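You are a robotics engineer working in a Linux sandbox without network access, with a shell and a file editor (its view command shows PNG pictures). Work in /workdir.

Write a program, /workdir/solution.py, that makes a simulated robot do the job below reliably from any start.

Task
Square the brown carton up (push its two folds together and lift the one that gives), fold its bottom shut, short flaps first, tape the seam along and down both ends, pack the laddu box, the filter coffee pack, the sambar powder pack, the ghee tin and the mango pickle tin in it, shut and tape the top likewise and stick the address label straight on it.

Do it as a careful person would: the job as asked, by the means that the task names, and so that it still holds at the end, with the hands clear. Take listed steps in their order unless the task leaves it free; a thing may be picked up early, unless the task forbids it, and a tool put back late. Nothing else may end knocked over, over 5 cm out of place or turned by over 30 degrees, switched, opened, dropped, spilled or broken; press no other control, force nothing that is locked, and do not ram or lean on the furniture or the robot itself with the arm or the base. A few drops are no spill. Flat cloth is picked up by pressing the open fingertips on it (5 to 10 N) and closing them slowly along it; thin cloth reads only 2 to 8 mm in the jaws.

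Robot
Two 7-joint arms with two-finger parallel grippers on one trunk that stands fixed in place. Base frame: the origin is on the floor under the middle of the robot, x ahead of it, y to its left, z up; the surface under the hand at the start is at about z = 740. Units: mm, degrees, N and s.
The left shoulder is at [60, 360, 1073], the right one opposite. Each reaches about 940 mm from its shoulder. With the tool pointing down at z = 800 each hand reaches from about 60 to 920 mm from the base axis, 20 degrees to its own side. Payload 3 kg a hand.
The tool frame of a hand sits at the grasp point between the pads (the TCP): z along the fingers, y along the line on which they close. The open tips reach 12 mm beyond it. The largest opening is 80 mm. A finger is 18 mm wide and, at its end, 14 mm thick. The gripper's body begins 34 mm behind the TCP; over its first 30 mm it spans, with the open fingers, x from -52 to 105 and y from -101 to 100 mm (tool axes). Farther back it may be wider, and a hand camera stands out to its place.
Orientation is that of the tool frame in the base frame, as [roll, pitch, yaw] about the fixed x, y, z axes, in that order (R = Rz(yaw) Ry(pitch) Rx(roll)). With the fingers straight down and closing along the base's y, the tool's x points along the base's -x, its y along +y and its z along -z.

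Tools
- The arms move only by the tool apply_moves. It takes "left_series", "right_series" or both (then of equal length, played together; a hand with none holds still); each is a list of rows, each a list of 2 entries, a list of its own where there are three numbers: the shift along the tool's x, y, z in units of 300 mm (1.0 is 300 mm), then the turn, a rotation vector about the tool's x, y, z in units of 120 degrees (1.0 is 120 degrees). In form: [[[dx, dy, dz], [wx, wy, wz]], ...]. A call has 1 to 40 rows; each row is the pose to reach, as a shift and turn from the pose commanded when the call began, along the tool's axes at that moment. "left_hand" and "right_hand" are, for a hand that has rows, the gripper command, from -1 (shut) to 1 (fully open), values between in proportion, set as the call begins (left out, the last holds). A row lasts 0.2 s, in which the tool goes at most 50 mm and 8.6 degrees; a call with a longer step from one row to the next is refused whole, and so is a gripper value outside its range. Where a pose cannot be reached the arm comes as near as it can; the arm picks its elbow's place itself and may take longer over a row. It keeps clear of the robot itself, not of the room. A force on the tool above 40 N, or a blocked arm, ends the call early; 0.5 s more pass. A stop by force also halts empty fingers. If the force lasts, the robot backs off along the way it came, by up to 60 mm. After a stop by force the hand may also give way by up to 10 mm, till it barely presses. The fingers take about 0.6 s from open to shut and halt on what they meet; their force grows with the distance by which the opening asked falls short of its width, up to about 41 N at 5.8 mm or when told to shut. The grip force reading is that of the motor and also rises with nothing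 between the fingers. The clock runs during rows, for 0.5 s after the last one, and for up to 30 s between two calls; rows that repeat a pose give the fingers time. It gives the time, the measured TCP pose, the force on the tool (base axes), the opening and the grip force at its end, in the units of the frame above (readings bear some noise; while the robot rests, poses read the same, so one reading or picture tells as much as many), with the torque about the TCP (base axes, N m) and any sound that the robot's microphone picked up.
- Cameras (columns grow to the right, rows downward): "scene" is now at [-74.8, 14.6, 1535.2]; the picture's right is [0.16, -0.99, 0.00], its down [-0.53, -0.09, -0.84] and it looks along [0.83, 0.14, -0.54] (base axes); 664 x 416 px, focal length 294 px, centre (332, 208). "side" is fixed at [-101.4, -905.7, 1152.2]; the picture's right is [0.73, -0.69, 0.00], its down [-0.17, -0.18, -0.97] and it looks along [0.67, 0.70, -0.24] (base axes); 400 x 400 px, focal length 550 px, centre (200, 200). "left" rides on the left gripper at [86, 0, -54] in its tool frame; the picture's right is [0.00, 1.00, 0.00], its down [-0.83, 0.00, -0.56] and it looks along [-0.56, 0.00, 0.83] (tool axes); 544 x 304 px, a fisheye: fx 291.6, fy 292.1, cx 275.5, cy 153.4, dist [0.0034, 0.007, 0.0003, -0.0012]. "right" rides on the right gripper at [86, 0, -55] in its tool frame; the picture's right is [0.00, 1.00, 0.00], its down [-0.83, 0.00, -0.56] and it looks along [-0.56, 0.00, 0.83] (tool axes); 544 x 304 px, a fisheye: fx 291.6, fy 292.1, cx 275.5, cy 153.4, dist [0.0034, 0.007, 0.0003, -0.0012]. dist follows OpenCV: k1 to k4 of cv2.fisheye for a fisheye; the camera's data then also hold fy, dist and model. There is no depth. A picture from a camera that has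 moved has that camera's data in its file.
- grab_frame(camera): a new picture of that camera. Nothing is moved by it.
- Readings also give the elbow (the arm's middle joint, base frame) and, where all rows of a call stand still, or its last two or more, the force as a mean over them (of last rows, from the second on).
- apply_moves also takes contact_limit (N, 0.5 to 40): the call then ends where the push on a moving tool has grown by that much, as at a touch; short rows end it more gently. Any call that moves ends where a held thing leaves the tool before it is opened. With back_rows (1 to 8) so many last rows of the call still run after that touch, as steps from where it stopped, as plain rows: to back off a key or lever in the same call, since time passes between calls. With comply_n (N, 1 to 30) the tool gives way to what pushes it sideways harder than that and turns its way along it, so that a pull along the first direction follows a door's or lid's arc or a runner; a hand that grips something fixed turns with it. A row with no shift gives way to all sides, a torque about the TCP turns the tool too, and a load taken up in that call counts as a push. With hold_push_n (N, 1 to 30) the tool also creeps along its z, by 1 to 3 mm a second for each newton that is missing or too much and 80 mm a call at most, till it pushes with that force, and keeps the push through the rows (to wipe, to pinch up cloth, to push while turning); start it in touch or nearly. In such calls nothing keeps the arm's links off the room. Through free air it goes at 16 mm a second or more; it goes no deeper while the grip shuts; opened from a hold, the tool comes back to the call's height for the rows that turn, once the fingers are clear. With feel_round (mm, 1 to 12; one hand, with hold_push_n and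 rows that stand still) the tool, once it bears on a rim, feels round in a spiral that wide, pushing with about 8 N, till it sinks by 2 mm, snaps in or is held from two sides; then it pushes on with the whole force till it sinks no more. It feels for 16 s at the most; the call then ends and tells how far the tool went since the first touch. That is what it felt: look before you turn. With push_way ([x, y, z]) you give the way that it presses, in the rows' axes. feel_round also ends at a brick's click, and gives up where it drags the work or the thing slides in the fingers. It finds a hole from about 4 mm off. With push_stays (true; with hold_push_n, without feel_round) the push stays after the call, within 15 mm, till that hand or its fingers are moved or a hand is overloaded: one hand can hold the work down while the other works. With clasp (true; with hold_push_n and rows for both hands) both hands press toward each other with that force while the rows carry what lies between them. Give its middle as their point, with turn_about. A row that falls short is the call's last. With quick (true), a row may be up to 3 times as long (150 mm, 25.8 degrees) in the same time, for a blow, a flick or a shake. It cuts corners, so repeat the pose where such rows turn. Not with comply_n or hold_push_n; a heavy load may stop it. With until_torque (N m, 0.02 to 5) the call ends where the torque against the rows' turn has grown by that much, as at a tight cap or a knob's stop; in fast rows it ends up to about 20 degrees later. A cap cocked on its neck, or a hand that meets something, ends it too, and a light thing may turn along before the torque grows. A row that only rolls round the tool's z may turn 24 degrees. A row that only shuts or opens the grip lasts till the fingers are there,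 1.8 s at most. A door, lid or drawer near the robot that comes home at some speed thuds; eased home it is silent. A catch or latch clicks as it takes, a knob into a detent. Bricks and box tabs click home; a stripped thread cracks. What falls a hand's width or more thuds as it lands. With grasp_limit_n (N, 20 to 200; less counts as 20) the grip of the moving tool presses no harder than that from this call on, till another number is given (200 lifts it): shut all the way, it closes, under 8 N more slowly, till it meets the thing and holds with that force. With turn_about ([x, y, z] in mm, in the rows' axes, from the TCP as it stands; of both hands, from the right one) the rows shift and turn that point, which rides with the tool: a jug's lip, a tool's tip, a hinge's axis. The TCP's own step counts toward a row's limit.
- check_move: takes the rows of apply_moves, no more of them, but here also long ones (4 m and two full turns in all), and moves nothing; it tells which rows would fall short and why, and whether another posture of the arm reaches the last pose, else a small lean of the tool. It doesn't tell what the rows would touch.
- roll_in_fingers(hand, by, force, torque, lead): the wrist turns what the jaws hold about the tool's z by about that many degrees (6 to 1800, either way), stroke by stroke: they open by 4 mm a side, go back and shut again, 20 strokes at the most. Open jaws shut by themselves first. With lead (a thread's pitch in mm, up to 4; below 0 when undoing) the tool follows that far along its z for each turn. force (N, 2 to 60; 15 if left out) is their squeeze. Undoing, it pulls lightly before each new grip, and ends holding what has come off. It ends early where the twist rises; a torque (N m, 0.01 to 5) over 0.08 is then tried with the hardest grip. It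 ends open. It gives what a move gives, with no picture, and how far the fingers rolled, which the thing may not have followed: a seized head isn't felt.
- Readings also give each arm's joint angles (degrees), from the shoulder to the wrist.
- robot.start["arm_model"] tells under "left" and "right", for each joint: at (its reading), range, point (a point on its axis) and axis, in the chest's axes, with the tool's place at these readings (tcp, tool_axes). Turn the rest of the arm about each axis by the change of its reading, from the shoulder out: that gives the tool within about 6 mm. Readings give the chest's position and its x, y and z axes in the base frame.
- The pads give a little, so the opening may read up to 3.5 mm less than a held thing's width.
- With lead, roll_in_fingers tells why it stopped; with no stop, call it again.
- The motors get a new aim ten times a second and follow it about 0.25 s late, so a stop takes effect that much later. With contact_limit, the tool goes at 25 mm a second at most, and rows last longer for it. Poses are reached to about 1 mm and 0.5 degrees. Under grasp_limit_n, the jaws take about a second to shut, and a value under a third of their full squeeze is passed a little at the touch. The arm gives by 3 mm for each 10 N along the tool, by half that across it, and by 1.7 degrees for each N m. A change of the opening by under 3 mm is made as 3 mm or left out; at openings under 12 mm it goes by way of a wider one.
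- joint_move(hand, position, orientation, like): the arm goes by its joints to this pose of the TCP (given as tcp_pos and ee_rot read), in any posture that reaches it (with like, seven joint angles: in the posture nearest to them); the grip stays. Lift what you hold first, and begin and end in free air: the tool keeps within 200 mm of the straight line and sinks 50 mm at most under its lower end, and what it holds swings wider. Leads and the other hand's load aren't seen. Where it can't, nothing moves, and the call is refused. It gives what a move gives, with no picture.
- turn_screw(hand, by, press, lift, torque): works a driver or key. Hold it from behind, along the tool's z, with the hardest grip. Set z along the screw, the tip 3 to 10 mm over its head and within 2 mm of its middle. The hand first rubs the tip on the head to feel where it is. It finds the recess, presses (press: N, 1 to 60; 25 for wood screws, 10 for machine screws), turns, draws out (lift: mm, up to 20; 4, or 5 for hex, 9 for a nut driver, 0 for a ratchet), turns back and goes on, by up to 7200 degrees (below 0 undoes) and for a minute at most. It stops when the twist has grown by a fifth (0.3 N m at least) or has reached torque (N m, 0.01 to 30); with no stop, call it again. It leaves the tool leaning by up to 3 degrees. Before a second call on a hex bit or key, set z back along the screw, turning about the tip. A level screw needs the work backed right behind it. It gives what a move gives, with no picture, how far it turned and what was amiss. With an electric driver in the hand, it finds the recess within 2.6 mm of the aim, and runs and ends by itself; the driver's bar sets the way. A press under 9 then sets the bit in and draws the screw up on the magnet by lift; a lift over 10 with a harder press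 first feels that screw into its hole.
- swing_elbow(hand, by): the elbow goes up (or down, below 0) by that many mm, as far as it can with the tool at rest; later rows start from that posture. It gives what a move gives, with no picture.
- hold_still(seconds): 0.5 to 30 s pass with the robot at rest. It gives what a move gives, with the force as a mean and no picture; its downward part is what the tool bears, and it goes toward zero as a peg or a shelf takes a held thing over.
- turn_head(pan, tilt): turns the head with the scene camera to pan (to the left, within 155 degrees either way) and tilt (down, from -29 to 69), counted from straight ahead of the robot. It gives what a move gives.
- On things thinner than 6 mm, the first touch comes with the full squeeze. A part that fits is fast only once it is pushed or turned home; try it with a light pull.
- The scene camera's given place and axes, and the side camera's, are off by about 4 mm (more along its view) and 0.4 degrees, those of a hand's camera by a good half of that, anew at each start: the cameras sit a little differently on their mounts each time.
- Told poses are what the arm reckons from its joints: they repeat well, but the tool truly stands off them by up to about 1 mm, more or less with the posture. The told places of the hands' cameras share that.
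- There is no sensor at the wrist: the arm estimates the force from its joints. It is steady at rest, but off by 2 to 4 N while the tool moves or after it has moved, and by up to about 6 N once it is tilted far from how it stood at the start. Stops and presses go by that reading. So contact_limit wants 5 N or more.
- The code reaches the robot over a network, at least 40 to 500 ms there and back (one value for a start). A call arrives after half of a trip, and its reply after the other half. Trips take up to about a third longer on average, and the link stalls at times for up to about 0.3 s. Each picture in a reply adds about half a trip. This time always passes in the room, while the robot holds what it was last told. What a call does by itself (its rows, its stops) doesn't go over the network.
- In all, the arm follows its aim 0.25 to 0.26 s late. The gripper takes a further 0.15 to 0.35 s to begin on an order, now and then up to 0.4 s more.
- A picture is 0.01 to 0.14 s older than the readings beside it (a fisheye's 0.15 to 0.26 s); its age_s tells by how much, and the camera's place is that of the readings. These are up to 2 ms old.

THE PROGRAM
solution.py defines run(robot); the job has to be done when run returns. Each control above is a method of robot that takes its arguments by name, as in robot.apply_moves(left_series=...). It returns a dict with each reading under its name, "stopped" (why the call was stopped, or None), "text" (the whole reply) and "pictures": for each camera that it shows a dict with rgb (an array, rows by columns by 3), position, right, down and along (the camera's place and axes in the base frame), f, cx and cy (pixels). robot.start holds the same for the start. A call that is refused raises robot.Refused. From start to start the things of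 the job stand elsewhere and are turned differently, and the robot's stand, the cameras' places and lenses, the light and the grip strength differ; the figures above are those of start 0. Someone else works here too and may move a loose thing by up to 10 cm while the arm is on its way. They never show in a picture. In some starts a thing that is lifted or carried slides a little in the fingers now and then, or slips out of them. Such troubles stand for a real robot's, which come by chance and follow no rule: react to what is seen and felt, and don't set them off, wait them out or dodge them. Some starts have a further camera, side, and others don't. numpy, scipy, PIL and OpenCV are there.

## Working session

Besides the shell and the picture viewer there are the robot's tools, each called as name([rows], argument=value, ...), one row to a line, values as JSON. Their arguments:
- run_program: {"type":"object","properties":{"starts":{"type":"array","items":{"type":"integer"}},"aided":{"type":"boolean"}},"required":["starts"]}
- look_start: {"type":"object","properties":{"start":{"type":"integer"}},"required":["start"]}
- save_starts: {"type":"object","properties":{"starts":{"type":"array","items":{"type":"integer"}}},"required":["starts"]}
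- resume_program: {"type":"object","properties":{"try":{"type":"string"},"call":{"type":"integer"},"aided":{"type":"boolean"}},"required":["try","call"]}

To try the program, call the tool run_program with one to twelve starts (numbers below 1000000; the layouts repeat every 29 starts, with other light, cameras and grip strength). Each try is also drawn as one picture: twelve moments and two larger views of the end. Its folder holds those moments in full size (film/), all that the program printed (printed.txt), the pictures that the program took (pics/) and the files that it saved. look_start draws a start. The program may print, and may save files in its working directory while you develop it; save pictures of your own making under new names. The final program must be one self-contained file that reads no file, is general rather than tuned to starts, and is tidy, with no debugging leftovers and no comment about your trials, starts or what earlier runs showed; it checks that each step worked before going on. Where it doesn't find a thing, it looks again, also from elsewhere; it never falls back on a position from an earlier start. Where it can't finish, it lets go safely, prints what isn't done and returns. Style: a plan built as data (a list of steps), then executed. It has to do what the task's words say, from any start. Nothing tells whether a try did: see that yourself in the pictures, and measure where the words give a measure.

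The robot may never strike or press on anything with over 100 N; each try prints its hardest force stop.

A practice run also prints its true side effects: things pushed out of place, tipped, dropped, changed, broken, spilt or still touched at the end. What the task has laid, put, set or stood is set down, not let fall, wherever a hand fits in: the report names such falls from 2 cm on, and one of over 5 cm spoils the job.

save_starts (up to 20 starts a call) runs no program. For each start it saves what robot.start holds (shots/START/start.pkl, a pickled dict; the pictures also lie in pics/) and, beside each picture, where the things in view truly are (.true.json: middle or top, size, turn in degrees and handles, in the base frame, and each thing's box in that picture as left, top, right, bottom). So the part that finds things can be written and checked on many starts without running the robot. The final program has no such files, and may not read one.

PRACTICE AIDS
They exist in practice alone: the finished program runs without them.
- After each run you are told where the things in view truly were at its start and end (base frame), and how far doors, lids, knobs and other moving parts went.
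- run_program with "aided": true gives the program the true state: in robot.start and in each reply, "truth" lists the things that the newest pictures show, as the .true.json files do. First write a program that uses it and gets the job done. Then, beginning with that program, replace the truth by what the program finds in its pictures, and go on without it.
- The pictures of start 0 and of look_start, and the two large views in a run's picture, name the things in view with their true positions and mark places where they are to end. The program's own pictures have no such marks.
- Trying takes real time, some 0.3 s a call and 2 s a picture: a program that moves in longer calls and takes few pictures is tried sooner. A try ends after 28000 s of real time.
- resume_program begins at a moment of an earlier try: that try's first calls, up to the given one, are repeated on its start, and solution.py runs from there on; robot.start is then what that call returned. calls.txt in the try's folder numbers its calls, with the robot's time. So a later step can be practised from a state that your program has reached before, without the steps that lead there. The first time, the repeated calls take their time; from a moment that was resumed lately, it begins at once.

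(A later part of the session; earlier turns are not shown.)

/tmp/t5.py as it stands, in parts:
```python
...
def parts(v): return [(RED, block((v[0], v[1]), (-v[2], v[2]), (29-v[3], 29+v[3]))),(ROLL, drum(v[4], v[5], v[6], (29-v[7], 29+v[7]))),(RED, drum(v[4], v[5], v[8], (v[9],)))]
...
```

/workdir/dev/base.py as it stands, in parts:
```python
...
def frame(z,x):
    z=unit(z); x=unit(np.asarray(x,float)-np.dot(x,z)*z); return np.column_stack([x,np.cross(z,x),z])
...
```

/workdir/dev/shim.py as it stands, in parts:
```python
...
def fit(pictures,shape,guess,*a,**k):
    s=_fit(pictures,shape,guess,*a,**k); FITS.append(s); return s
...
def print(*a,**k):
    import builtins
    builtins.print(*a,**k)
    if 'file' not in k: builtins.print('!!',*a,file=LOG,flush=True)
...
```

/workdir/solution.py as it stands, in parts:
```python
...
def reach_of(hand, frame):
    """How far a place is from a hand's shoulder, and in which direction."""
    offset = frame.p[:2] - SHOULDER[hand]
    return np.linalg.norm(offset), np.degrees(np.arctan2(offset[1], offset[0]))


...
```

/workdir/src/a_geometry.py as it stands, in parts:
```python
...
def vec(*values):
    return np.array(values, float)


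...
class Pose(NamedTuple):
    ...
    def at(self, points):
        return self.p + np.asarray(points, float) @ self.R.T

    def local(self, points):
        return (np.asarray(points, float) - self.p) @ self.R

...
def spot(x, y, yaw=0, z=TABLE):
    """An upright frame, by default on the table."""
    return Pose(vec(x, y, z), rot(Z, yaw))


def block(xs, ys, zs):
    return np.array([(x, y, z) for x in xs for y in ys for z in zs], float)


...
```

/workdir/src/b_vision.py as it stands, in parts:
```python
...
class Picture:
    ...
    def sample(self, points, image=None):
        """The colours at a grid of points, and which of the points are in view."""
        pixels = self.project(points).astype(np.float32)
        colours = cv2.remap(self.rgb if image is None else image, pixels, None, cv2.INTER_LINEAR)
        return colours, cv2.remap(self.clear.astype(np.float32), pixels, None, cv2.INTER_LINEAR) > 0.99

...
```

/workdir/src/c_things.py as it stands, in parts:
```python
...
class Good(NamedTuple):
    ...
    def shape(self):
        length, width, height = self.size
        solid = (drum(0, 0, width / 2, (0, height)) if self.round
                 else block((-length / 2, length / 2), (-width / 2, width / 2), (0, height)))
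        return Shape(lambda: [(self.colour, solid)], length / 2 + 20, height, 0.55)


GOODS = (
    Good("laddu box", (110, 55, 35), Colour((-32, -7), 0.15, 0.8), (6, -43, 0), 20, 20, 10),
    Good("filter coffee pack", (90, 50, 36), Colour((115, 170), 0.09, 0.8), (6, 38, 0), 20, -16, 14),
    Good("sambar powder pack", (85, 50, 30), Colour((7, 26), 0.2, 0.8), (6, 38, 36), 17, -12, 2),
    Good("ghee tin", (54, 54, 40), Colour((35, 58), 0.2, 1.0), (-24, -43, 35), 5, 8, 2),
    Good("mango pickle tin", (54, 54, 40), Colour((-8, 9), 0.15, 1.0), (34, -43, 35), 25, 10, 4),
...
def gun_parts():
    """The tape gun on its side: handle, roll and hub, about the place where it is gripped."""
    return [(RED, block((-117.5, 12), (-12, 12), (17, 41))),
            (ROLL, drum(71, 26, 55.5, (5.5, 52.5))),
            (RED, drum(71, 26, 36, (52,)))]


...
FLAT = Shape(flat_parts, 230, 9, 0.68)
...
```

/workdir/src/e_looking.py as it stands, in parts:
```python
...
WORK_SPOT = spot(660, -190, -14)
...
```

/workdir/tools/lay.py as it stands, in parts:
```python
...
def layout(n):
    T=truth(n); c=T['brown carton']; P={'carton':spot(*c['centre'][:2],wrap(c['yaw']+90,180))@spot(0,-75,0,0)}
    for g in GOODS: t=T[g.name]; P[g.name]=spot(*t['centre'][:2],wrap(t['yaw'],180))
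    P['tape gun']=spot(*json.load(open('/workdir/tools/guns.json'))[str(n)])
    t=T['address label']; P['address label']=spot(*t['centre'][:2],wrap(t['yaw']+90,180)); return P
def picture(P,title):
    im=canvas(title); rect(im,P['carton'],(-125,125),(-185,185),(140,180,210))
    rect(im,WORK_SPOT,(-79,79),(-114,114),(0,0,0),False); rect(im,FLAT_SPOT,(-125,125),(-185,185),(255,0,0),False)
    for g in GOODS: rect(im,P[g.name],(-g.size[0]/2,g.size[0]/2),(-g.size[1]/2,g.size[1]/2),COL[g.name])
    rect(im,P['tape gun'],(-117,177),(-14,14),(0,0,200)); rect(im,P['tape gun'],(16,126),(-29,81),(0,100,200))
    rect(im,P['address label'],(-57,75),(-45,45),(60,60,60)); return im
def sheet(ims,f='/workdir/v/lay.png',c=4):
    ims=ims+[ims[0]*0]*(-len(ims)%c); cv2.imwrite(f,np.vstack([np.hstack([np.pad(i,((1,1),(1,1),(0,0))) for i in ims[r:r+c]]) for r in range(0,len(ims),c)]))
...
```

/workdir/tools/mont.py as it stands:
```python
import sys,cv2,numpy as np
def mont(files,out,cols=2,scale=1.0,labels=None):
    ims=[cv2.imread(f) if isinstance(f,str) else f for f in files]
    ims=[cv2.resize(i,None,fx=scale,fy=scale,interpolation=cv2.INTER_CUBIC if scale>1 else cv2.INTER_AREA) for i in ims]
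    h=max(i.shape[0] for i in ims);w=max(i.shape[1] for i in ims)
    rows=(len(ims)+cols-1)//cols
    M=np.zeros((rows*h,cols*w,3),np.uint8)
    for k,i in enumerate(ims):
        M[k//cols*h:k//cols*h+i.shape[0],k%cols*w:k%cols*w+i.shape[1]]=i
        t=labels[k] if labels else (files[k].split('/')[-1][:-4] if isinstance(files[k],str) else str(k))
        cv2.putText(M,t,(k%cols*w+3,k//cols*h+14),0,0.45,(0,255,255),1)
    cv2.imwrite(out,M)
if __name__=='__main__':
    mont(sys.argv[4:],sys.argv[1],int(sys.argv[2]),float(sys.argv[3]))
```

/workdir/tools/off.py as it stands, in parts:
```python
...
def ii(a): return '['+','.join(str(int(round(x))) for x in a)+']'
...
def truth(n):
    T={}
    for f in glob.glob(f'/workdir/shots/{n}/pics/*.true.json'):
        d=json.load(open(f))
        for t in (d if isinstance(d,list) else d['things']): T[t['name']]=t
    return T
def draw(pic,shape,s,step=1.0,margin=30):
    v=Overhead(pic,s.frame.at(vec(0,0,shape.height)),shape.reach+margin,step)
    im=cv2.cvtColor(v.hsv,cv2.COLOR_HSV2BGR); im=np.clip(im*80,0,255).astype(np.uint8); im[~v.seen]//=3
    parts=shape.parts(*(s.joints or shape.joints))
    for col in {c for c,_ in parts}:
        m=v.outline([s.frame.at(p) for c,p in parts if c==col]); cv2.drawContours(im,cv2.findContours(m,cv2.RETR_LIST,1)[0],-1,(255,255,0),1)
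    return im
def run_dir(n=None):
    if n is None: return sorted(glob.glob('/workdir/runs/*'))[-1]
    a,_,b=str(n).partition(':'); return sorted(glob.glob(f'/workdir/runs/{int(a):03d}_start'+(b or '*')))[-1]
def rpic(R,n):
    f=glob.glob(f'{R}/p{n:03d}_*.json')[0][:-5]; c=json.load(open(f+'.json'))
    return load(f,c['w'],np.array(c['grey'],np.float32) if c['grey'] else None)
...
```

View /tmp/a.png

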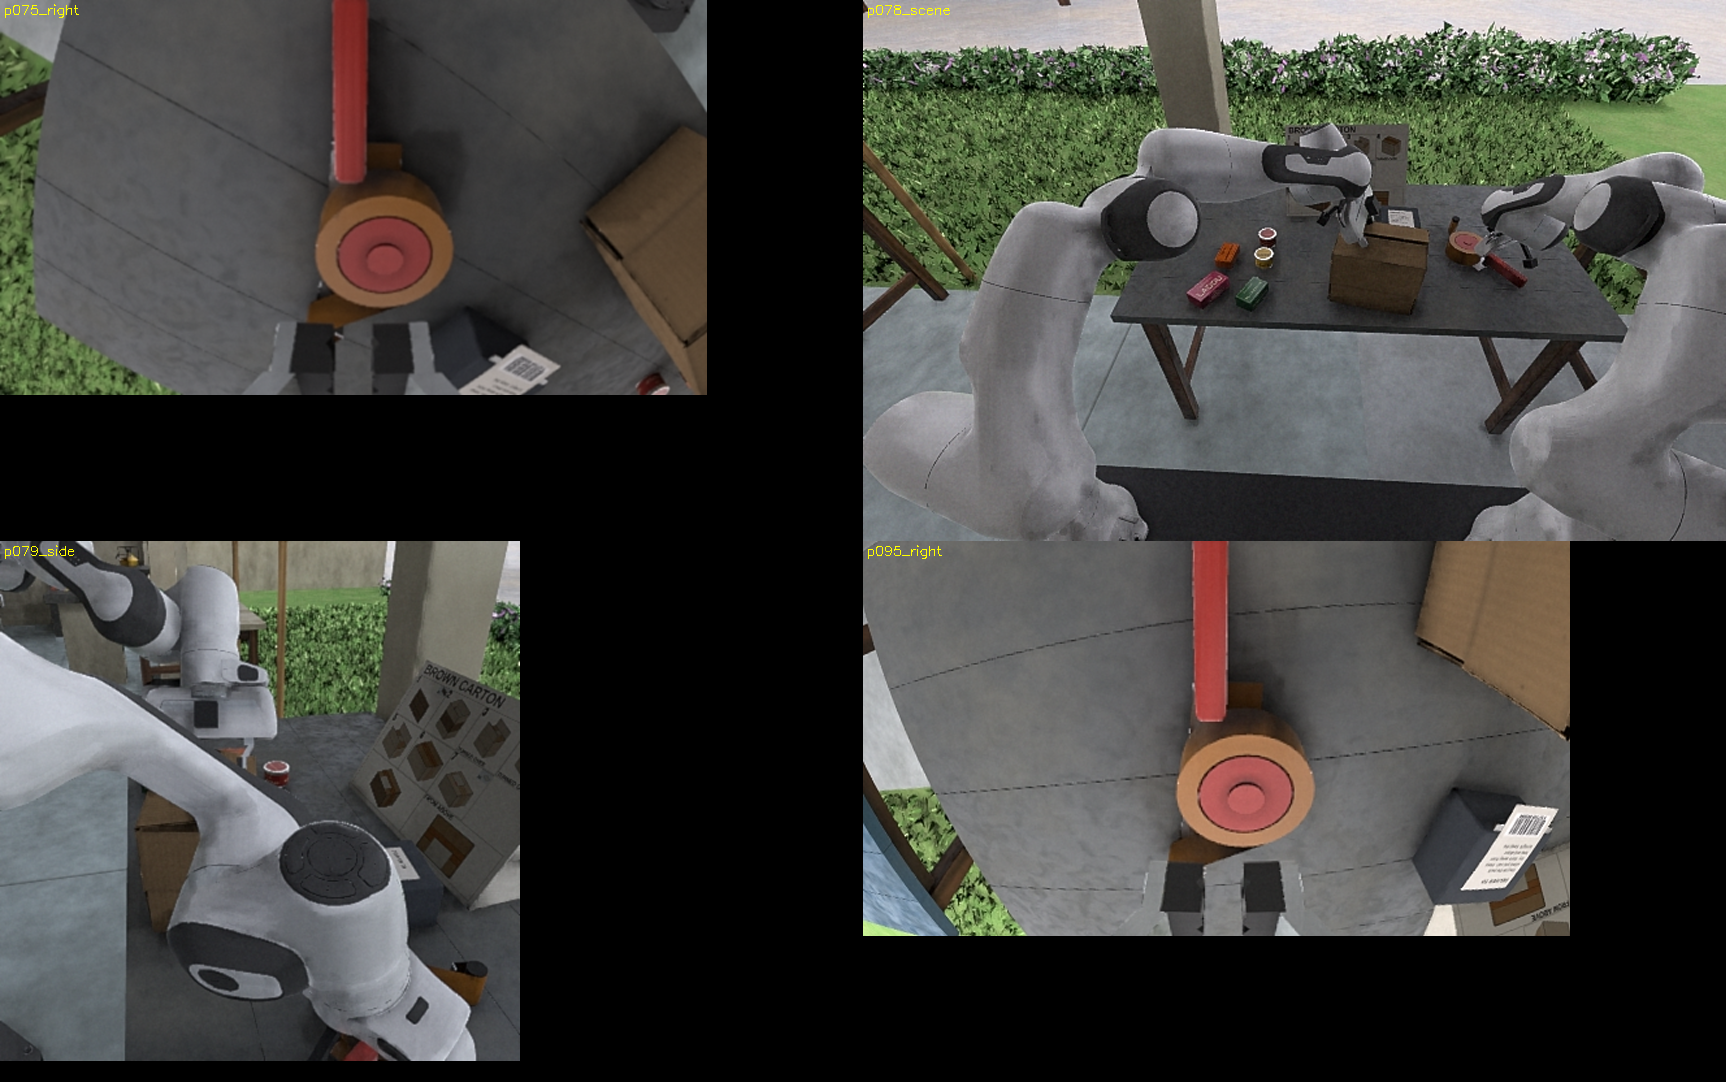

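```bash
cd /workdir && sed -n '/=== pack the filter/,/=== pack the sambar/p' runs/070_start13/log.txt | cut -c1-200 | head -50; sed -n '/=== pack the sambar/,$p' runs/070_start13/log.txt | cut -c1-200 | head -14; echo; grep -n -B8 -A12 'Trouble in .stand' runs/070_start9/log.txt | cut -c1-200
```

```text
=== pack the filter coffee pack @250 t=574 real=619
#251 L[607,234,989] w80.0 | C[740,-209,792]-16 btf=-51 ftf=-51 ltf=-52 lw=88 rtf=-52 
#252 L[608,234,893] | C[740,-209,792]-16 btf=-51 ftf=-51 ltf=-52 lw=88 rtf=-52 
   see filter coffee pack [608,235] -12.2  m0.87 s1.00 err[ 0.2 -0.1] -0.2 
#254 L[608,234,798] w72.0 | C[740,-209,792]-16 btf=-51 ftf=-51 ltf=-52 lw=88 rtf=-52 
#255 L[608,235,773] | C[740,-209,792]-16 btf=-51 ftf=-51 ltf=-52 lw=88 rtf=-52 
#256 L[608,235,773] w49.0 g18 | C[740,-209,792]-16 btf=-51 ftf=-51 ltf=-52 lw=88 rtf=-52 
#257 L[607,234,953] e[-2,-1,-37]/0 q[-18,7,29,138,-10,16,-172] | C[740,-209,792]-16 btf=-51 ftf=-51 ltf=-52 lw=88 rtf=-52 fil[607,239,758]-17 stopped in row 9 (left hand): the held thing left the tool
!! Trouble in 'pack the filter coffee pack': the arm stopped: stopped in row 9 (left hand): the held thing left the tool; the commanded pose is now the measured one
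#260 L[607,234,1043] | C[740,-209,792]-16 btf=-51 ftf=-51 ltf=-52 lw=88 rtf=-52 
#261 R[600,-420,1150] | C[740,-209,792]-16 btf=-51 ftf=-51 ltf=-52 lw=88 rtf=-52 
#262 L[609,234,823] | C[740,-209,792]-16 btf=-51 ftf=-51 ltf=-52 lw=88 rtf=-52 
#263 L[609,235,791] e[0,0,18]/0 q[7,31,-1,132,-40,-4,-146] | C[740,-209,792]-16 btf=-51 ftf=-51 ltf=-52 lw=88 rtf=-52 stopped in row 8 (left hand): the force on the tool changed by as much as was aske
#264 L[608,235,791] w59.5 | C[740,-209,792]-16 btf=-51 ftf=-51 ltf=-52 lw=88 rtf=-52 
#265 L[608,236,990] | C[740,-209,792]-16 btf=-51 ftf=-51 ltf=-52 lw=88 rtf=-52 
#266 Jr [6,-4,-4,111,0,73,2] 
#267 Jl [14,4,10,101,-1,74,24] 
#268 L[630,170,1050] | C[740,-209,792]-16 btf=-51 ftf=-51 ltf=-52 lw=88 rtf=-52 
#269 L[608,235,989] w79.4 | C[740,-209,792]-16 btf=-51 ftf=-51 ltf=-52 lw=88 rtf=-52 
#270 L[608,235,893] | C[740,-209,792]-16 btf=-51 ftf=-51 ltf=-52 lw=88 rtf=-52 
   see filter coffee pack [607,237] -17.0  m0.83 s1.00 err[0.1 0. ] 0.0 
#272 L[607,237,798] w71.4 | C[740,-209,792]-16 btf=-51 ftf=-51 ltf=-52 lw=88 rtf=-52 
#273 L[607,236,773] | C[740,-209,792]-16 btf=-51 ftf=-51 ltf=-52 lw=88 rtf=-52 
#274 L[607,237,773] w49.0 g18 | C[740,-209,792]-16 btf=-51 ftf=-51 ltf=-52 lw=88 rtf=-52 
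#275 L[606,237,990] | C[740,-209,792]-16 btf=-51 ftf=-51 ltf=-52 lw=88 rtf=-52 fil[607,237,975]-17 
#276 R[630,-250,1085] | C[740,-209,792]-16 btf=-51 ftf=-51 ltf=-52 lw=88 rtf=-52 
   see UPRIGHT_SPREAD [671,-188] -15.0 [53,58,59,56] m0.82 s0.96 err[4.8 1.2] 1.0 
#278 R[600,-419,1150] | C[740,-209,792]-16 btf=-51 ftf=-51 ltf=-52 lw=88 rtf=-52 
#279 L[684,-163,852] | C[740,-209,792]-16 btf=-51 ftf=-51 ltf=-52 lw=88 fil[686,-158,838]-15t16 
#280 L[684,-163,802] | C[740,-209,792]-16 ftf=-51 ltf=-52 lw=88 fil[685,-158,787]-15t16 
#281 L[684,-163,802] w60.2 | C[740,-209,792]-16 ftf=-50 ltf=-52 lw=88 fil[688,-150,765]-15 
#282 L[675,-155,990] | C[740,-209,792]-16 btf=-51 ftf=-50 ltf=-52 lw=88 rtf=-52 
#283 L[675,-155,990] w80.0 | C[740,-209,792]-16 btf=-51 ftf=-50 ltf=-52 lw=88 rtf=-52 
=== pack the sambar powder pack @284 t=643 real=680
=== pack the sambar powder pack @284 t=643 real=680
#285 L[791,78,990] w80.0 | C[740,-209,792]-16 btf=-51 ftf=-50 ltf=-52 lw=88 rtf=-52 
#286 L[792,77,887] | C[740,-209,792]-16 btf=-51 ftf=-50 ltf=-52 lw=88 rtf=-52 
   see sambar powder pack [791,72] -6.4  m0.60 s1.00 err[-6.8 -2.5] 10.6 
#288 L[791,72,792] w72.3 | C[740,-209,792]-16 ftf=-50 ltf=-52 lw=88 rtf=-52 
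#289 L[790,71,766] | C[740,-209,792]-16 ftf=-50 ltf=-52 lw=88 rtf=-52 
#290 L[790,71,767] w29.4 g18 | C[740,-209,792]-16 ftf=-50 ltf=-52 lw=88 rtf=-52 
!! Trouble in 'pack the sambar powder pack': the sambar powder pack is not square in the jaws
#293 L[790,71,767] w43.5 | C[740,-209,792]-16 ftf=-50 ltf=-52 lw=88 rtf=-52 
#294 L[778,72,804] | C[740,-209,792]-16 ftf=-50 ltf=-52 lw=88 rtf=-52 
#295 L[778,72,1049] | C[740,-209,792]-16 btf=-51 ftf=-50 ltf=-52 lw=88 rtf=-52 
#296 R[600,-420,1150] | C[740,-209,792]-16 btf=-51 ftf=-50 ltf=-52 lw=88 rtf=-52 
#297 Jl [18,4,5,101,0,74,23] 
#298 Jr [5,-4,-3,111,0,73,2] 

109-#121 L[698,-18,842] R[616,-323,923] | C[705,-77,742]-17 lw=80 
110-#122 L[698,-18,941] R[617,-323,1063] | C[705,-77,742]-17 lw=80 
111-#123 L[600,-38,1119] R[601,-321,1119] | C[705,-77,742]-17 lw=80 
112-   see TUBE [658,-164] -14.7 [-29] m0.84 s1.00 err[ 0.9 -0.4] 0.3 
113-=== stand the carton bottom up @125 t=233 real=225
114-#126 L[604,-22,1120] R[603,-305,1120] | C[657,-163,742]-15 lw=80 
115-   see TUBE [658,-163] -14.9 [-30] m0.85 s1.00 err[0.5 0.2] 0.1 
116-#129 L[670,-36,867] e[1,0,12]/0 w29.0 q[-12,69,42,80,57,66,-43] R[595,-316,866] e[0,-3,11]/0 w29.9 | C[657,-163,742]-15 lw=80 ghe[713,112,760]-109 stopped in row 21 (left hand): the force on the t
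117:!! Trouble in 'stand the carton bottom up': the arm stopped: stopped in row 21 (left hand): the force on the tool passed its limit at 40 N (the readings are from after the stop); the commanded pos
118-#132 L[669,-34,867] w43.0 | C[657,-163,742]-15 lw=80 
119-#133 L[680,4,868] | C[657,-163,742]-15 lw=80 ghe[723,145,760]-110 
120-#134 L[680,5,1050] F[-3,2,-2] | C[657,-163,742]-15 lw=80 
121-#135 R[594,-316,867] w43.9 | C[657,-163,742]-15 lw=80 
122-#136 R[584,-353,867] | C[657,-163,742]-15 lw=80 
123-#137 R[583,-354,1051] | C[657,-163,742]-15 lw=80 
124-#138 Jl [17,4,6,101,0,74,23] 
125-#139 Jr [6,-4,-4,111,0,72,2] 
126-#140 L[603,-21,1119] R[603,-304,1120] | C[657,-163,742]-15 lw=80 
127-   see TUBE [658,-163] -14.8 [-30] m0.85 s1.00 err[1.  0.4] 0.2 
128-#143 L[669,-35,855] w29.9 R[595,-314,854] w29.9 | C[657,-163,742]-15 lw=80 
129-#144 L[667,-52,855] e[4,7,0]/1 F[-2,15,3] R[602,-295,856] e[0,-6,2]/0 F[-1,-12,3] | C[655,-177,742]-15  
```

```bash
cd /workdir && python3 tools/mont.py /tmp/a.png 3 1.0 runs/070_start1/p00[4578]_*.png runs/070_start1/p01[45]_*.png; sed -n 1,22p runs/070_start1/log.txt | cut -c1-200; sed -n 1,40p runs/070_start9/log.txt | cut -c1-150
```

```text
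=== find the things @0 t=0 real=0
#1 Jr [4,-4,-2,111,0,72,2] 
#2 Jl [12,4,11,101,-1,74,24] 
#3 L[600,130,1150] w80.1 R[600,-340,1150] w80.1 | C[692,-106,742]13  
   {'carto': '[707,-180,13]', 'tape ': '[767,-528,-12]', 'addre': '[892,-285,4]', 'laddu': '[631,291,4]', 'filte': '[655,122,-8]', 'samba': '[819,265,-8]', 'ghee ': '[756,143,-2]', 'mango': '[869,172,
=== clear the work area @5 t=5 real=8
=== square the carton up @5 t=5 real=8
#6 L[632,-23,1016] R[632,-337,1015] | C[692,-106,742]13  
   see FLAT [706,-180] 13.0  m0.72 s1.00  
#9 L[600,130,1150] w80.1 R[706,-181,789] w80.1 | C[692,-106,742]13  
#10 R[706,-181,765] e[0,-1,6]/0 F[-5,-1,12] | C[692,-106,742]13  
#11 R[683,-152,765] e[3,-2,6]/1 F[2,-3,10] | C[692,-106,742]13  
#12 R[680,-150,909] | C[692,-106,742]13  
#13 L[632,-22,1017] R[631,-336,1016] | C[692,-106,742]13  
   see FLAT NONE [('[629,-205]', 0.28, np.float64(0.76)), ('[632,-209]', 0.34, np.float64(0.76))]
!! Trouble in 'square the carton up': the carton does not look as it should
#18 L[632,-23,1016] w80.1 | C[692,-106,742]13  
#19 L[636,-8,1054] | C[692,-106,742]13  
#20 L[637,-8,1054] | C[692,-106,742]13  
#21 R[631,-337,1016] w80.1 | C[692,-106,742]13  
#22 R[635,-351,1054] | C[692,-106,742]13  
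#23 R[635,-350,1053] | C[692,-106,742]13  
=== find the things @0 t=0 real=0
#1 Jr [3,-4,-1,111,0,72,2] 
#2 Jl [14,4,10,101,-1,74,24] 
#3 L[600,130,1150] w80.0 R[600,-340,1150] w80.0 | C[744,-97,742]-30  
   {'carto': '[707,-167,-29]', 'tape ': '[762,-536,20]', 'addre': '[903,-308,8]', 'laddu': '[659,213,-2]', 'filte': '[614,100,0]', 'samba': '[814,240,
=== clear the work area @5 t=4 real=9
#6 L[630,170,1050] | C[744,-97,742]-30  
#7 L[650,230,1080] w80.0 | C[744,-97,742]-30  
#9 L[614,100,990] w80.0 | C[744,-97,742]-30  
#10 L[614,100,894] | C[744,-97,742]-30  
   see filter coffee pack [610,107] -2.7  m0.81 s1.00 err[-2.6  0.9] -0.7 
#12 L[610,107,798] w72.0 | C[744,-97,742]-30  
#13 L[610,107,773] | C[744,-97,742]-30  
#14 L[610,107,773] w49.0 g18 | C[744,-97,742]-30  
#15 L[610,107,990] | C[744,-97,742]-30  fil[613,107,975]-2 
#16 L[616,302,823] | C[744,-97,742]-30  fil[619,301,808]-12 
#17 L[616,302,773] | C[744,-97,742]-30  fil[619,301,758]-12 
#18 L[616,302,773] w60.0 | C[744,-97,742]-30  
#19 L[616,302,989] | C[744,-97,742]-30  
#20 L[616,302,990] w80.0 | C[744,-97,742]-30  
#21 L[616,302,893] | C[744,-97,742]-30  
   see filter coffee pack [618,303] -11.6  m0.87 s1.00 err[-1.7  1.5] 0.4 
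#23 L[616,302,1000] | C[744,-97,742]-30  
#24 Jr [3,-4,-1,111,0,72,2] 
#25 Jl [18,4,6,101,0,74,23] 
=== square the carton up @25 t=53 real=50
#26 L[632,-10,1016] R[632,-324,1017] | C[744,-97,742]-30  
   see FLAT [708,-166] -29.4  m0.80 s0.99 err[ 3.2 -3.2] 0.6 
#29 L[600,129,1150] w80.0 R[708,-167,789] w80.0 | C[744,-97,742]-30  
#30 R[708,-167,765] e[1,0,6]/0 F[-5,-4,16] | C[745,-97,742]-30  
#31 R[683,-150,766] e[3,0,7]/1 F[5,-1,12] | C[732,-90,742]-27  
#32 R[680,-150,909] | C[730,-90,742]-27  
#33 L[633,-9,1016] R[633,-324,1016] | C[730,-90,742]-27  
   see FLAT [697,-161] -26.4  m0.82 s0.99 err[ 2.6 -3.1] 0.6 
#36 L[600,130,1150] w80.0 R[697,-161,789] w80.0 | C[730,-90,742]-27  
#37 R[697,-161,766] e[0,0,6]/0 F[-4,-3,17] | C[730,-90,742]-27  
#38 R[683,-150,765] e[3,0,6]/0 F[2,-4,14] | C[722,-84,742]-24  
#39 R[680,-150,909] | C[721,-85,742]-24  
#40 L[622,-4,1016] R[622,-316,1016] | C[721,-85,742]-24  
   see FLAT [691,-157] -23.7  m0.80 s0.99 err[ 2.2 -2.9] 0.3 
```

View /tmp/a.png

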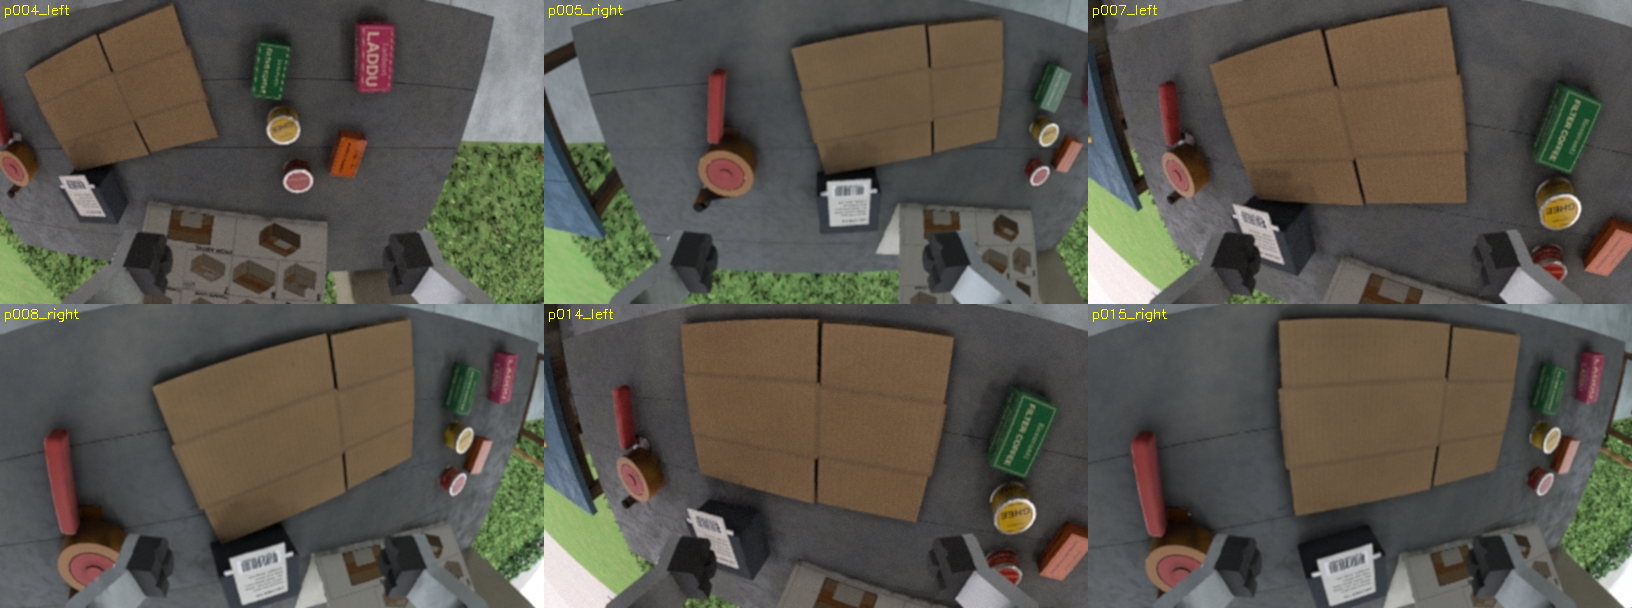

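```bash
cd /workdir && grep -n "ghe\[\|^   {" runs/070_start9/log.txt | cut -c1-330 | head -6;  grep -n "sam\[\|^   {" runs/070_start13/log.txt | cut -c1-330 | head -12; grep -n "ghe\[\|^   {" runs/070_start12/log.txt | cut -c1-330 | head; cat > /tmp/t.py <<'E'
exec(open('/workdir/tools/off.py').read())
R=run_dir('70:1')
for a,b in((7,8),(14,15)):
  P=[rpic(R,a),rpic(R,b)]
  for ps in ([P[0]],[P[1]],P):
    f=fit(ps,FLAT,spot(690,-160,5),110,3); f=fit(ps,FLAT,f.frame,30,1); print(ii(f.frame.p),f.frame.yaw,f.match,f.seen)
  for p in P:
    c,s=p.sample(f.frame.at(block(range(-100,100,10),range(-160,160,10),[9]))[None]); h=cv2.cvtColor(c,cv2.COLOR_RGB2HSV)[s]; print(np.percentile(h,[5,50,95],axis=0).T*[[1],[100],[100]],p.grey)
cv2.imwrite('/tmp/a.png',np.hstack([draw(p,FLAT,f) for p in P]))
E
python3 /tmp/t.py
```

```text
5:   {'carto': '[707,-167,-29]', 'tape ': '[762,-536,20]', 'addre': '[903,-308,8]', 'laddu': '[659,213,-2]', 'filte': '[614,100,0]', 'samba': '[814,240,-11]', 'ghee ': '[716,107,-3]', 'mango': '[845,129,86]'}
116:#129 L[670,-36,867] e[1,0,12]/0 w29.0 q[-12,69,42,80,57,66,-43] R[595,-316,866] e[0,-3,11]/0 w29.9 | C[657,-163,742]-15 lw=80 ghe[713,112,760]-109 stopped in row 21 (left hand): the force on the tool passed its limit at 40 N (the reading
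119:#133 L[680,4,868] | C[657,-163,742]-15 lw=80 ghe[723,145,760]-110 
295:#309 L[724,148,777] w53.1 g19 | C[737,-210,792]-15 ltf=-52 lw=88 rtf=-53 ghe[724,148,760]-111 
296:#310 L[724,148,990] | C[737,-210,792]-15 btf=-51 ftf=-52 ltf=-52 lw=88 rtf=-53 ghe[724,148,973]-110 
300:#314 L[631,-225,876] | C[737,-210,792]-15 btf=-51 ftf=-52 rtf=-53 ghe[631,-228,852]-113t8 
5:   {'carto': '[687,-334,26]', 'tape ': '[717,-750,10]', 'addre': '[916,-451,-13]', 'laddu': '[653,24,18]', 'filte': '[609,-87,-14]', 'samba': '[792,77,-2]', 'ghee ': '[773,-71,-85]', 'mango': '[890,-31,44]'}
103:#111 L[710,39,753] e[4,13,-1]/1 F[0,25,3] q[17,58,12,78,-15,46,-64] R[659,-344,754] e[-1,-13,0]/1 F[-3,-24,3] q[10,40,-8,114,10,27,-87] | C[680,-93,742]0  sam[798,72,765]-17t90 
323:#335 L[791,71,767] w29.8 g19 | C[740,-209,792]-16 ftf=-50 ltf=-52 lw=88 rtf=-52 sam[797,74,765]23t91 
325:#338 L[791,71,767] w43.8 | C[740,-209,792]-16 ftf=-50 ltf=-52 lw=88 rtf=-52 sam[797,74,765]23t90 
5:   {'carto': '[711,-190,-14]', 'tape ': '[781,-542,32]', 'addre': '[891,-284,-5]', 'laddu': '[626,279,-32]', 'filte': '[613,155,-26]', 'samba': '[771,252,-10]', 'ghee ': '[763,81,6]', 'mango': '[863,144,-40]'}
18:#19 L[724,48,778] w50.0 R[644,-356,780] w50.0 | C[729,-115,742]-14  ghe[756,138,760]-88 
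[705,-182,740] 12.74140534805564 0.651745 1.0
[708,-179,740] 13.19674246177709 0.8103337 1.0
[707,-180,740] 13.185400961577995 0.7243122 1.0
[[ 29.   30.9  32.7]
 [ 39.4  41.5  43.3]
 [136.7 160.5 169.6]] [69.2 67.6 67.8]
[[ 29.6  30.6  31.7]
 [ 40.7  41.9  43.1]
 [135.5 156.9 163.3]] [70.4 73.1 74.3]
[686,-158,740] -1.518469881092489 0.47225988 1.0
[687,-156,740] -0.9328189693528213 0.72680926 1.0
[686,-156,740] -1.2818093259341519 0.5952388 1.0
[[ 28.8  31.   32.8]
 [ 39.4  41.7  43.5]
 [144.1 155.1 165. ]] [69.2 67.6 67.8]
[[ 29.5  30.6  31.8]
 [ 40.8  42.2  43.1]
 [139.2 150.7 157.7]] [70.4 73.1 74.3]
```

View /tmp/a.png

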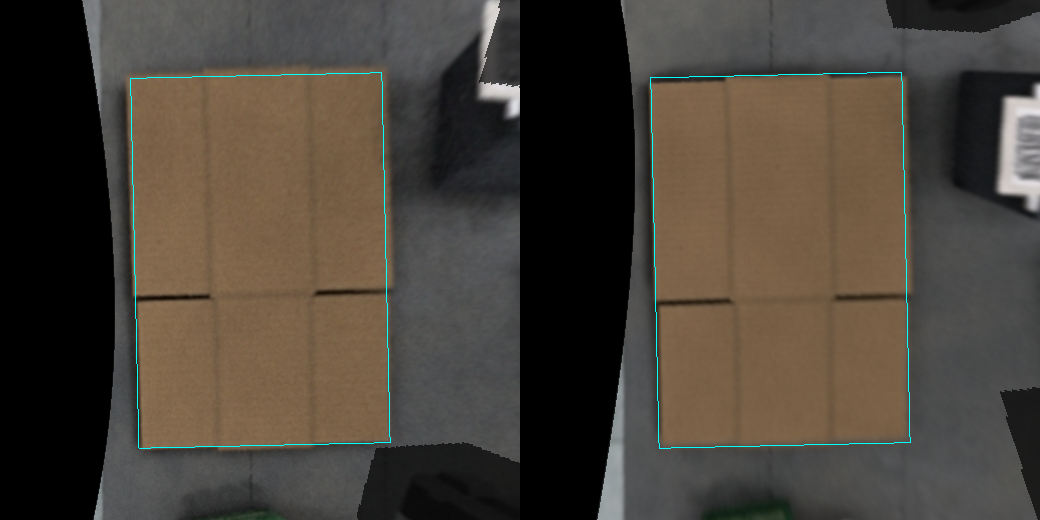

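```bash
cd /workdir && cat tools/lay.py | head -40; sed -n 84,104p runs/070_start13/log.txt | cut -c1-190; cat > /tmp/t.py <<'E'
exec(open('/workdir/tools/off.py').read())
for n in list(range(15))+[19]:
    T=truth(n); s=f'{n:2d} '
    for g in GOODS:
        t=T.get(g.name)
        if t is None: s+=' ?'; continue
        p=WORK_SPOT.local(vec(*t['centre'])); s+=f" {g.name[:3]}{ii(p[:2]):12s}"
    k=[k for k in T if 'tape' in k][0]; s+=' gun'+ii(WORK_SPOT.local(vec(*T[k]['centre']))[:2])+f"{T[k]['yaw']:.0f}"
    s+=' lab'+ii(WORK_SPOT.local(vec(*T['address label']['centre']))[:2]); print(s)
E
python3 /tmp/t.py
```

```text
exec(open('/workdir/tools/off.py').read())
K=0.33; ims=[]
def canvas(title):
    im=np.full((int(620*K),int(1400*K),3),255,np.uint8)
    for y in range(-900,500,100): cv2.line(im,px((400,y)),px((1100,y)),(225,)*3 if y else (170,)*3)
    for x in range(500,1100,100): cv2.line(im,px((x,-950)),px((x,450)),(225,)*3)
    cv2.putText(im,title,(3,14),0,.5,(0,0,0)); return im
def px(p): return int((450-p[1])*K),int((1070-p[0])*K)
def rect(im,F,x,y,c,fill=True):
    P=np.array([px(p) for p in F.at(np.array([(x[0],y[0],0),(x[0],y[1],0),(x[1],y[1],0),(x[1],y[0],0)]))])
    cv2.fillPoly(im,[P],c) if fill else cv2.polylines(im,[P],True,c)
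COL=dict(zip([g.name for g in GOODS],((200,0,200),(0,160,0),(0,120,255),(0,200,220),(0,0,255))))
def layout(n):
    T=truth(n); c=T['brown carton']; P={'carton':spot(*c['centre'][:2],wrap(c['yaw']+90,180))@spot(0,-75,0,0)}
    for g in GOODS: t=T[g.name]; P[g.name]=spot(*t['centre'][:2],wrap(t['yaw'],180))
    P['tape gun']=spot(*json.load(open('/workdir/tools/guns.json'))[str(n)])
    t=T['address label']; P['address label']=spot(*t['centre'][:2],wrap(t['yaw']+90,180)); return P
def picture(P,title):
    im=canvas(title); rect(im,P['carton'],(-125,125),(-185,185),(140,180,210))
    rect(im,WORK_SPOT,(-79,79),(-114,114),(0,0,0),False); rect(im,FLAT_SPOT,(-125,125),(-185,185),(255,0,0),False)
    for g in GOODS: rect(im,P[g.name],(-g.size[0]/2,g.size[0]/2),(-g.size[1]/2,g.size[1]/2),COL[g.name])
    rect(im,P['tape gun'],(-117,177),(-14,14),(0,0,200)); rect(im,P['tape gun'],(16,126),(-29,81),(0,100,200))
    rect(im,P['address label'],(-57,75),(-45,45),(60,60,60)); return im
def sheet(ims,f='/workdir/v/lay.png',c=4):
    ims=ims+[ims[0]*0]*(-len(ims)%c); cv2.imwrite(f,np.vstack([np.hstack([np.pad(i,((1,1),(1,1),(0,0))) for i in ims[r:r+c]]) for r in range(0,len(ims),c)]))
if __name__=='__main__':
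  for n in range(16):
    P=layout(n); F=P['carton']; s=f'{n:2d} C{ii([*F.p[:2],F.yaw])} '
    for g in GOODS: G=P[g.name]; s+=f"{g.name[0]}{ii([*G.p[:2]]+[G.yaw]*(not g.round))}l{WORK_SPOT.local(G.p)[1]:.0f}d{reach_of('left',G)[0]:.0f} "
    print(s); ims.append(picture(P,str(n)))
  sheet(ims)
   see FLAT [682,-170] 0.6  m0.80 s1.00  
#90 L[600,129,1150] w79.7 R[682,-171,788] w80.0 | C[680,-93,742]0  
#91 R[682,-171,765] e[0,-1,6]/0 | C[680,-93,742]0  stopped in row 5 (right hand): the force on the tool passed its limit at 40 N (the reading
!! Trouble in 'square the carton up': the arm stopped: stopped in row 5 (right hand): the force on the tool passed its limit at 40 N (the readings are from after the stop); the commanded pos
#94 L[599,130,1149] | C[680,-93,742]0  
#95 R[681,-170,765] w80.0 | C[680,-93,742]0  
#96 R[682,-169,804] | C[680,-93,742]0  
#97 R[682,-169,1050] | C[680,-93,742]0  
#98 Jr [11,-4,-8,112,-1,72,3] 
#99 Jl [15,5,8,101,-1,74,24] 
#100 L[607,-12,1016] R[607,-326,1016] | C[680,-93,742]0  
   see FLAT [682,-170] 0.9  m0.70 s1.00  
#103 L[600,130,1150] w79.7 R[682,-170,789] w80.0 | C[680,-93,742]0  
#104 R[682,-170,764] e[1,0,6]/0 F[-4,-2,13] | C[680,-93,742]0  
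#105 R[682,-152,765] e[2,-2,6]/0 F[1,-4,12] | C[680,-93,742]0  
#106 R[680,-150,908] | C[680,-93,742]0  
#107 L[607,-14,1016] R[607,-328,1016] | C[680,-93,742]0  
   see FLAT [683,-152] -7.4  m0.82 s1.00  
#110 L[710,52,782] e[1,0,3]/1 F[-4,3,8] w49.3 R[657,-357,779] w50.2 | C[680,-93,742]0  
#111 L[710,39,753] e[4,13,-1]/1 F[0,25,3] q[17,58,12,78,-15,46,-64] R[659,-344,754] e[-1,-13,0]/1 F[-3,-24,3] q[10,40,-8,114,10,27,-87] | C[680,-93,742]0  sam[798,72,765]-17t90 
#112 L[706,30,809] e[1,4,-1]/0 F[1,7,-1] R[657,-347,772] e[0,-3,-1]/0 F[-1,-8,1] | C[680,-93,742]0 lw=21 Traceback (most recent call last):
  File "/tmp/t.py", line 8, in <module>
    k=[k for k in T if 'tape' in k][0]; s+=' gun'+ii(WORK_SPOT.local(vec(*T[k]['centre']))[:2])+f"{T[k]['yaw']:.0f}"
      ~~~~~~~~~~~~~~~~~~~~~~~~~~~~~^^^
IndexError: list index out of range
```

```bash
cd /workdir && cat > /tmp/t.py <<'E'
__name__='x'
exec(open('/workdir/tools/lay.py').read())
ims=[]
for n in range(16):
    P=layout(n); F=P['carton']; s=f'{n:2d} C{ii([*F.p[:2],F.yaw]):16s} L{reach_of("left",F@spot(0,200,0,0))[0]:.0f} R{reach_of("right",F@spot(0,-200,0,0))[0]:.0f} '
    gap=999
    for g in GOODS:
        G=P[g.name]; pts=G.at(g.shape.parts()[0][1]); L=WORK_SPOT.local(pts); s+=f" {g.name[0]}[{L[:,0].min():.0f},{L[:,0].max():.0f};{L[:,1].min():.0f}]".ljust(18)
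        Q=F.local(pts)
        if Q[:,0].min()<50 and Q[:,0].max()>-50: gap=min(gap,Q[:,1].min())
    gun=F.local(P['tape gun'].at(np.vstack([p for _,p in gun_parts()])))
    print(s,f'gap {gap-185:.0f} gun {-gun[:,1].max()-185:.0f}'); ims.append(picture(P,str(n)))
sheet(ims)
E
python3 /tmp/t.py
```

```text
 0 C[674,-156,-13]   L733 R569  l[-199,-78;360]   f[-144,-52;282]   s[50,148;397]     g[-27,27;308]     m[121,175;306]    gap 87 gun 66
 1 C[709,-179,13]    L695 R694  l[-203,-81;413]   f[-125,-31;274]   s[3,92;453]       g[-13,41;321]     m[87,141;377]     gap 81 gun 113
 2 C[687,-160,7]     L683 R652  l[-194,-71;420]   f[-124,-26;268]   s[24,116;429]     g[-18,35;324]     m[72,126;333]     gap 66 gun 105
 3 C[694,-176,-33]   L829 R525  l[-185,-64;422]   f[-145,-49;326]   s[-26,67;450]     g[34,88;285]      m[80,134;396]     gap 73 gun -45
 4 C[674,-203,2]     L707 R622  l[-112,-1;371]    f[-72,31;210]     s[16,107;413]     g[55,108;241]     m[114,168;321]    gap 42 gun 142
 5 C[670,-169,-6]    L712 R589  l[-189,-70;352]   f[-131,-30;248]   s[64,161;362]     g[-11,43;307]     m[134,188;275]    gap 54 gun 35
 6 C[680,-130,-15]   L734 R569  l[-219,-97;393]   f[-158,-56;265]   s[-70,25;457]     g[6,60;343]       m[105,159;349]    gap 96 gun 124
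 7 C[671,-149,-15]   L734 R559  l[-192,-71;390]   f[-137,-36;247]   s[0,86;458]       g[-29,24;342]     m[67,121;343]     gap 18 gun -37
 8 C[684,-170,-18]   L765 R562  l[-203,-87;366]   f[-166,-63;239]   s[10,108;397]     g[3,57;292]       m[87,140;312]     gap 82 gun 32
 9 C[706,-162,-30]   L824 R547  l[-160,-41;351]   f[-166,-68;242]   s[0,86;433]       g[-46,8;277]      m[73,127;328]     gap 109 gun -16
10 C[692,-172,-21]   L784 R560  l[-203,-82;332]   f[-118,-20;254]   s[-67,32;405]     g[-5,48;300]      m[67,121;315]     gap 87 gun 17
11 C[698,-156,-10]   L744 R603  l[-190,-74;379]   f[-137,-35;257]   s[51,137;384]     g[7,61;266]       m[83,137;284]     gap 38 gun 86
12 C[711,-188,-14]   L784 R603  l[-209,-88;403]   f[-179,-81;289]   s[-44,45;428]     g[7,60;261]       m[82,136;337]     gap 61 gun 29
13 C[682,-332,25]    L741 R723  l[-124,-2;154]    f[-123,-32;60]    s[15,108;260]     g[49,103;114]     m[155,208;184]    gap 21 gun 148
14 C[677,-154,16]    L647 R672  l[-200,-77;412]   f[-150,-52;274]   s[1,97;384]       g[-6,48;287]      m[72,126;284]     gap 53 gun 103
15 C[715,-140,0]     L720 R655  l[-194,-73;368]   f[-157,-56;267]   s[-40,55;409]     g[-13,41;311]     m[79,133;334]     gap 58 gun 105
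```

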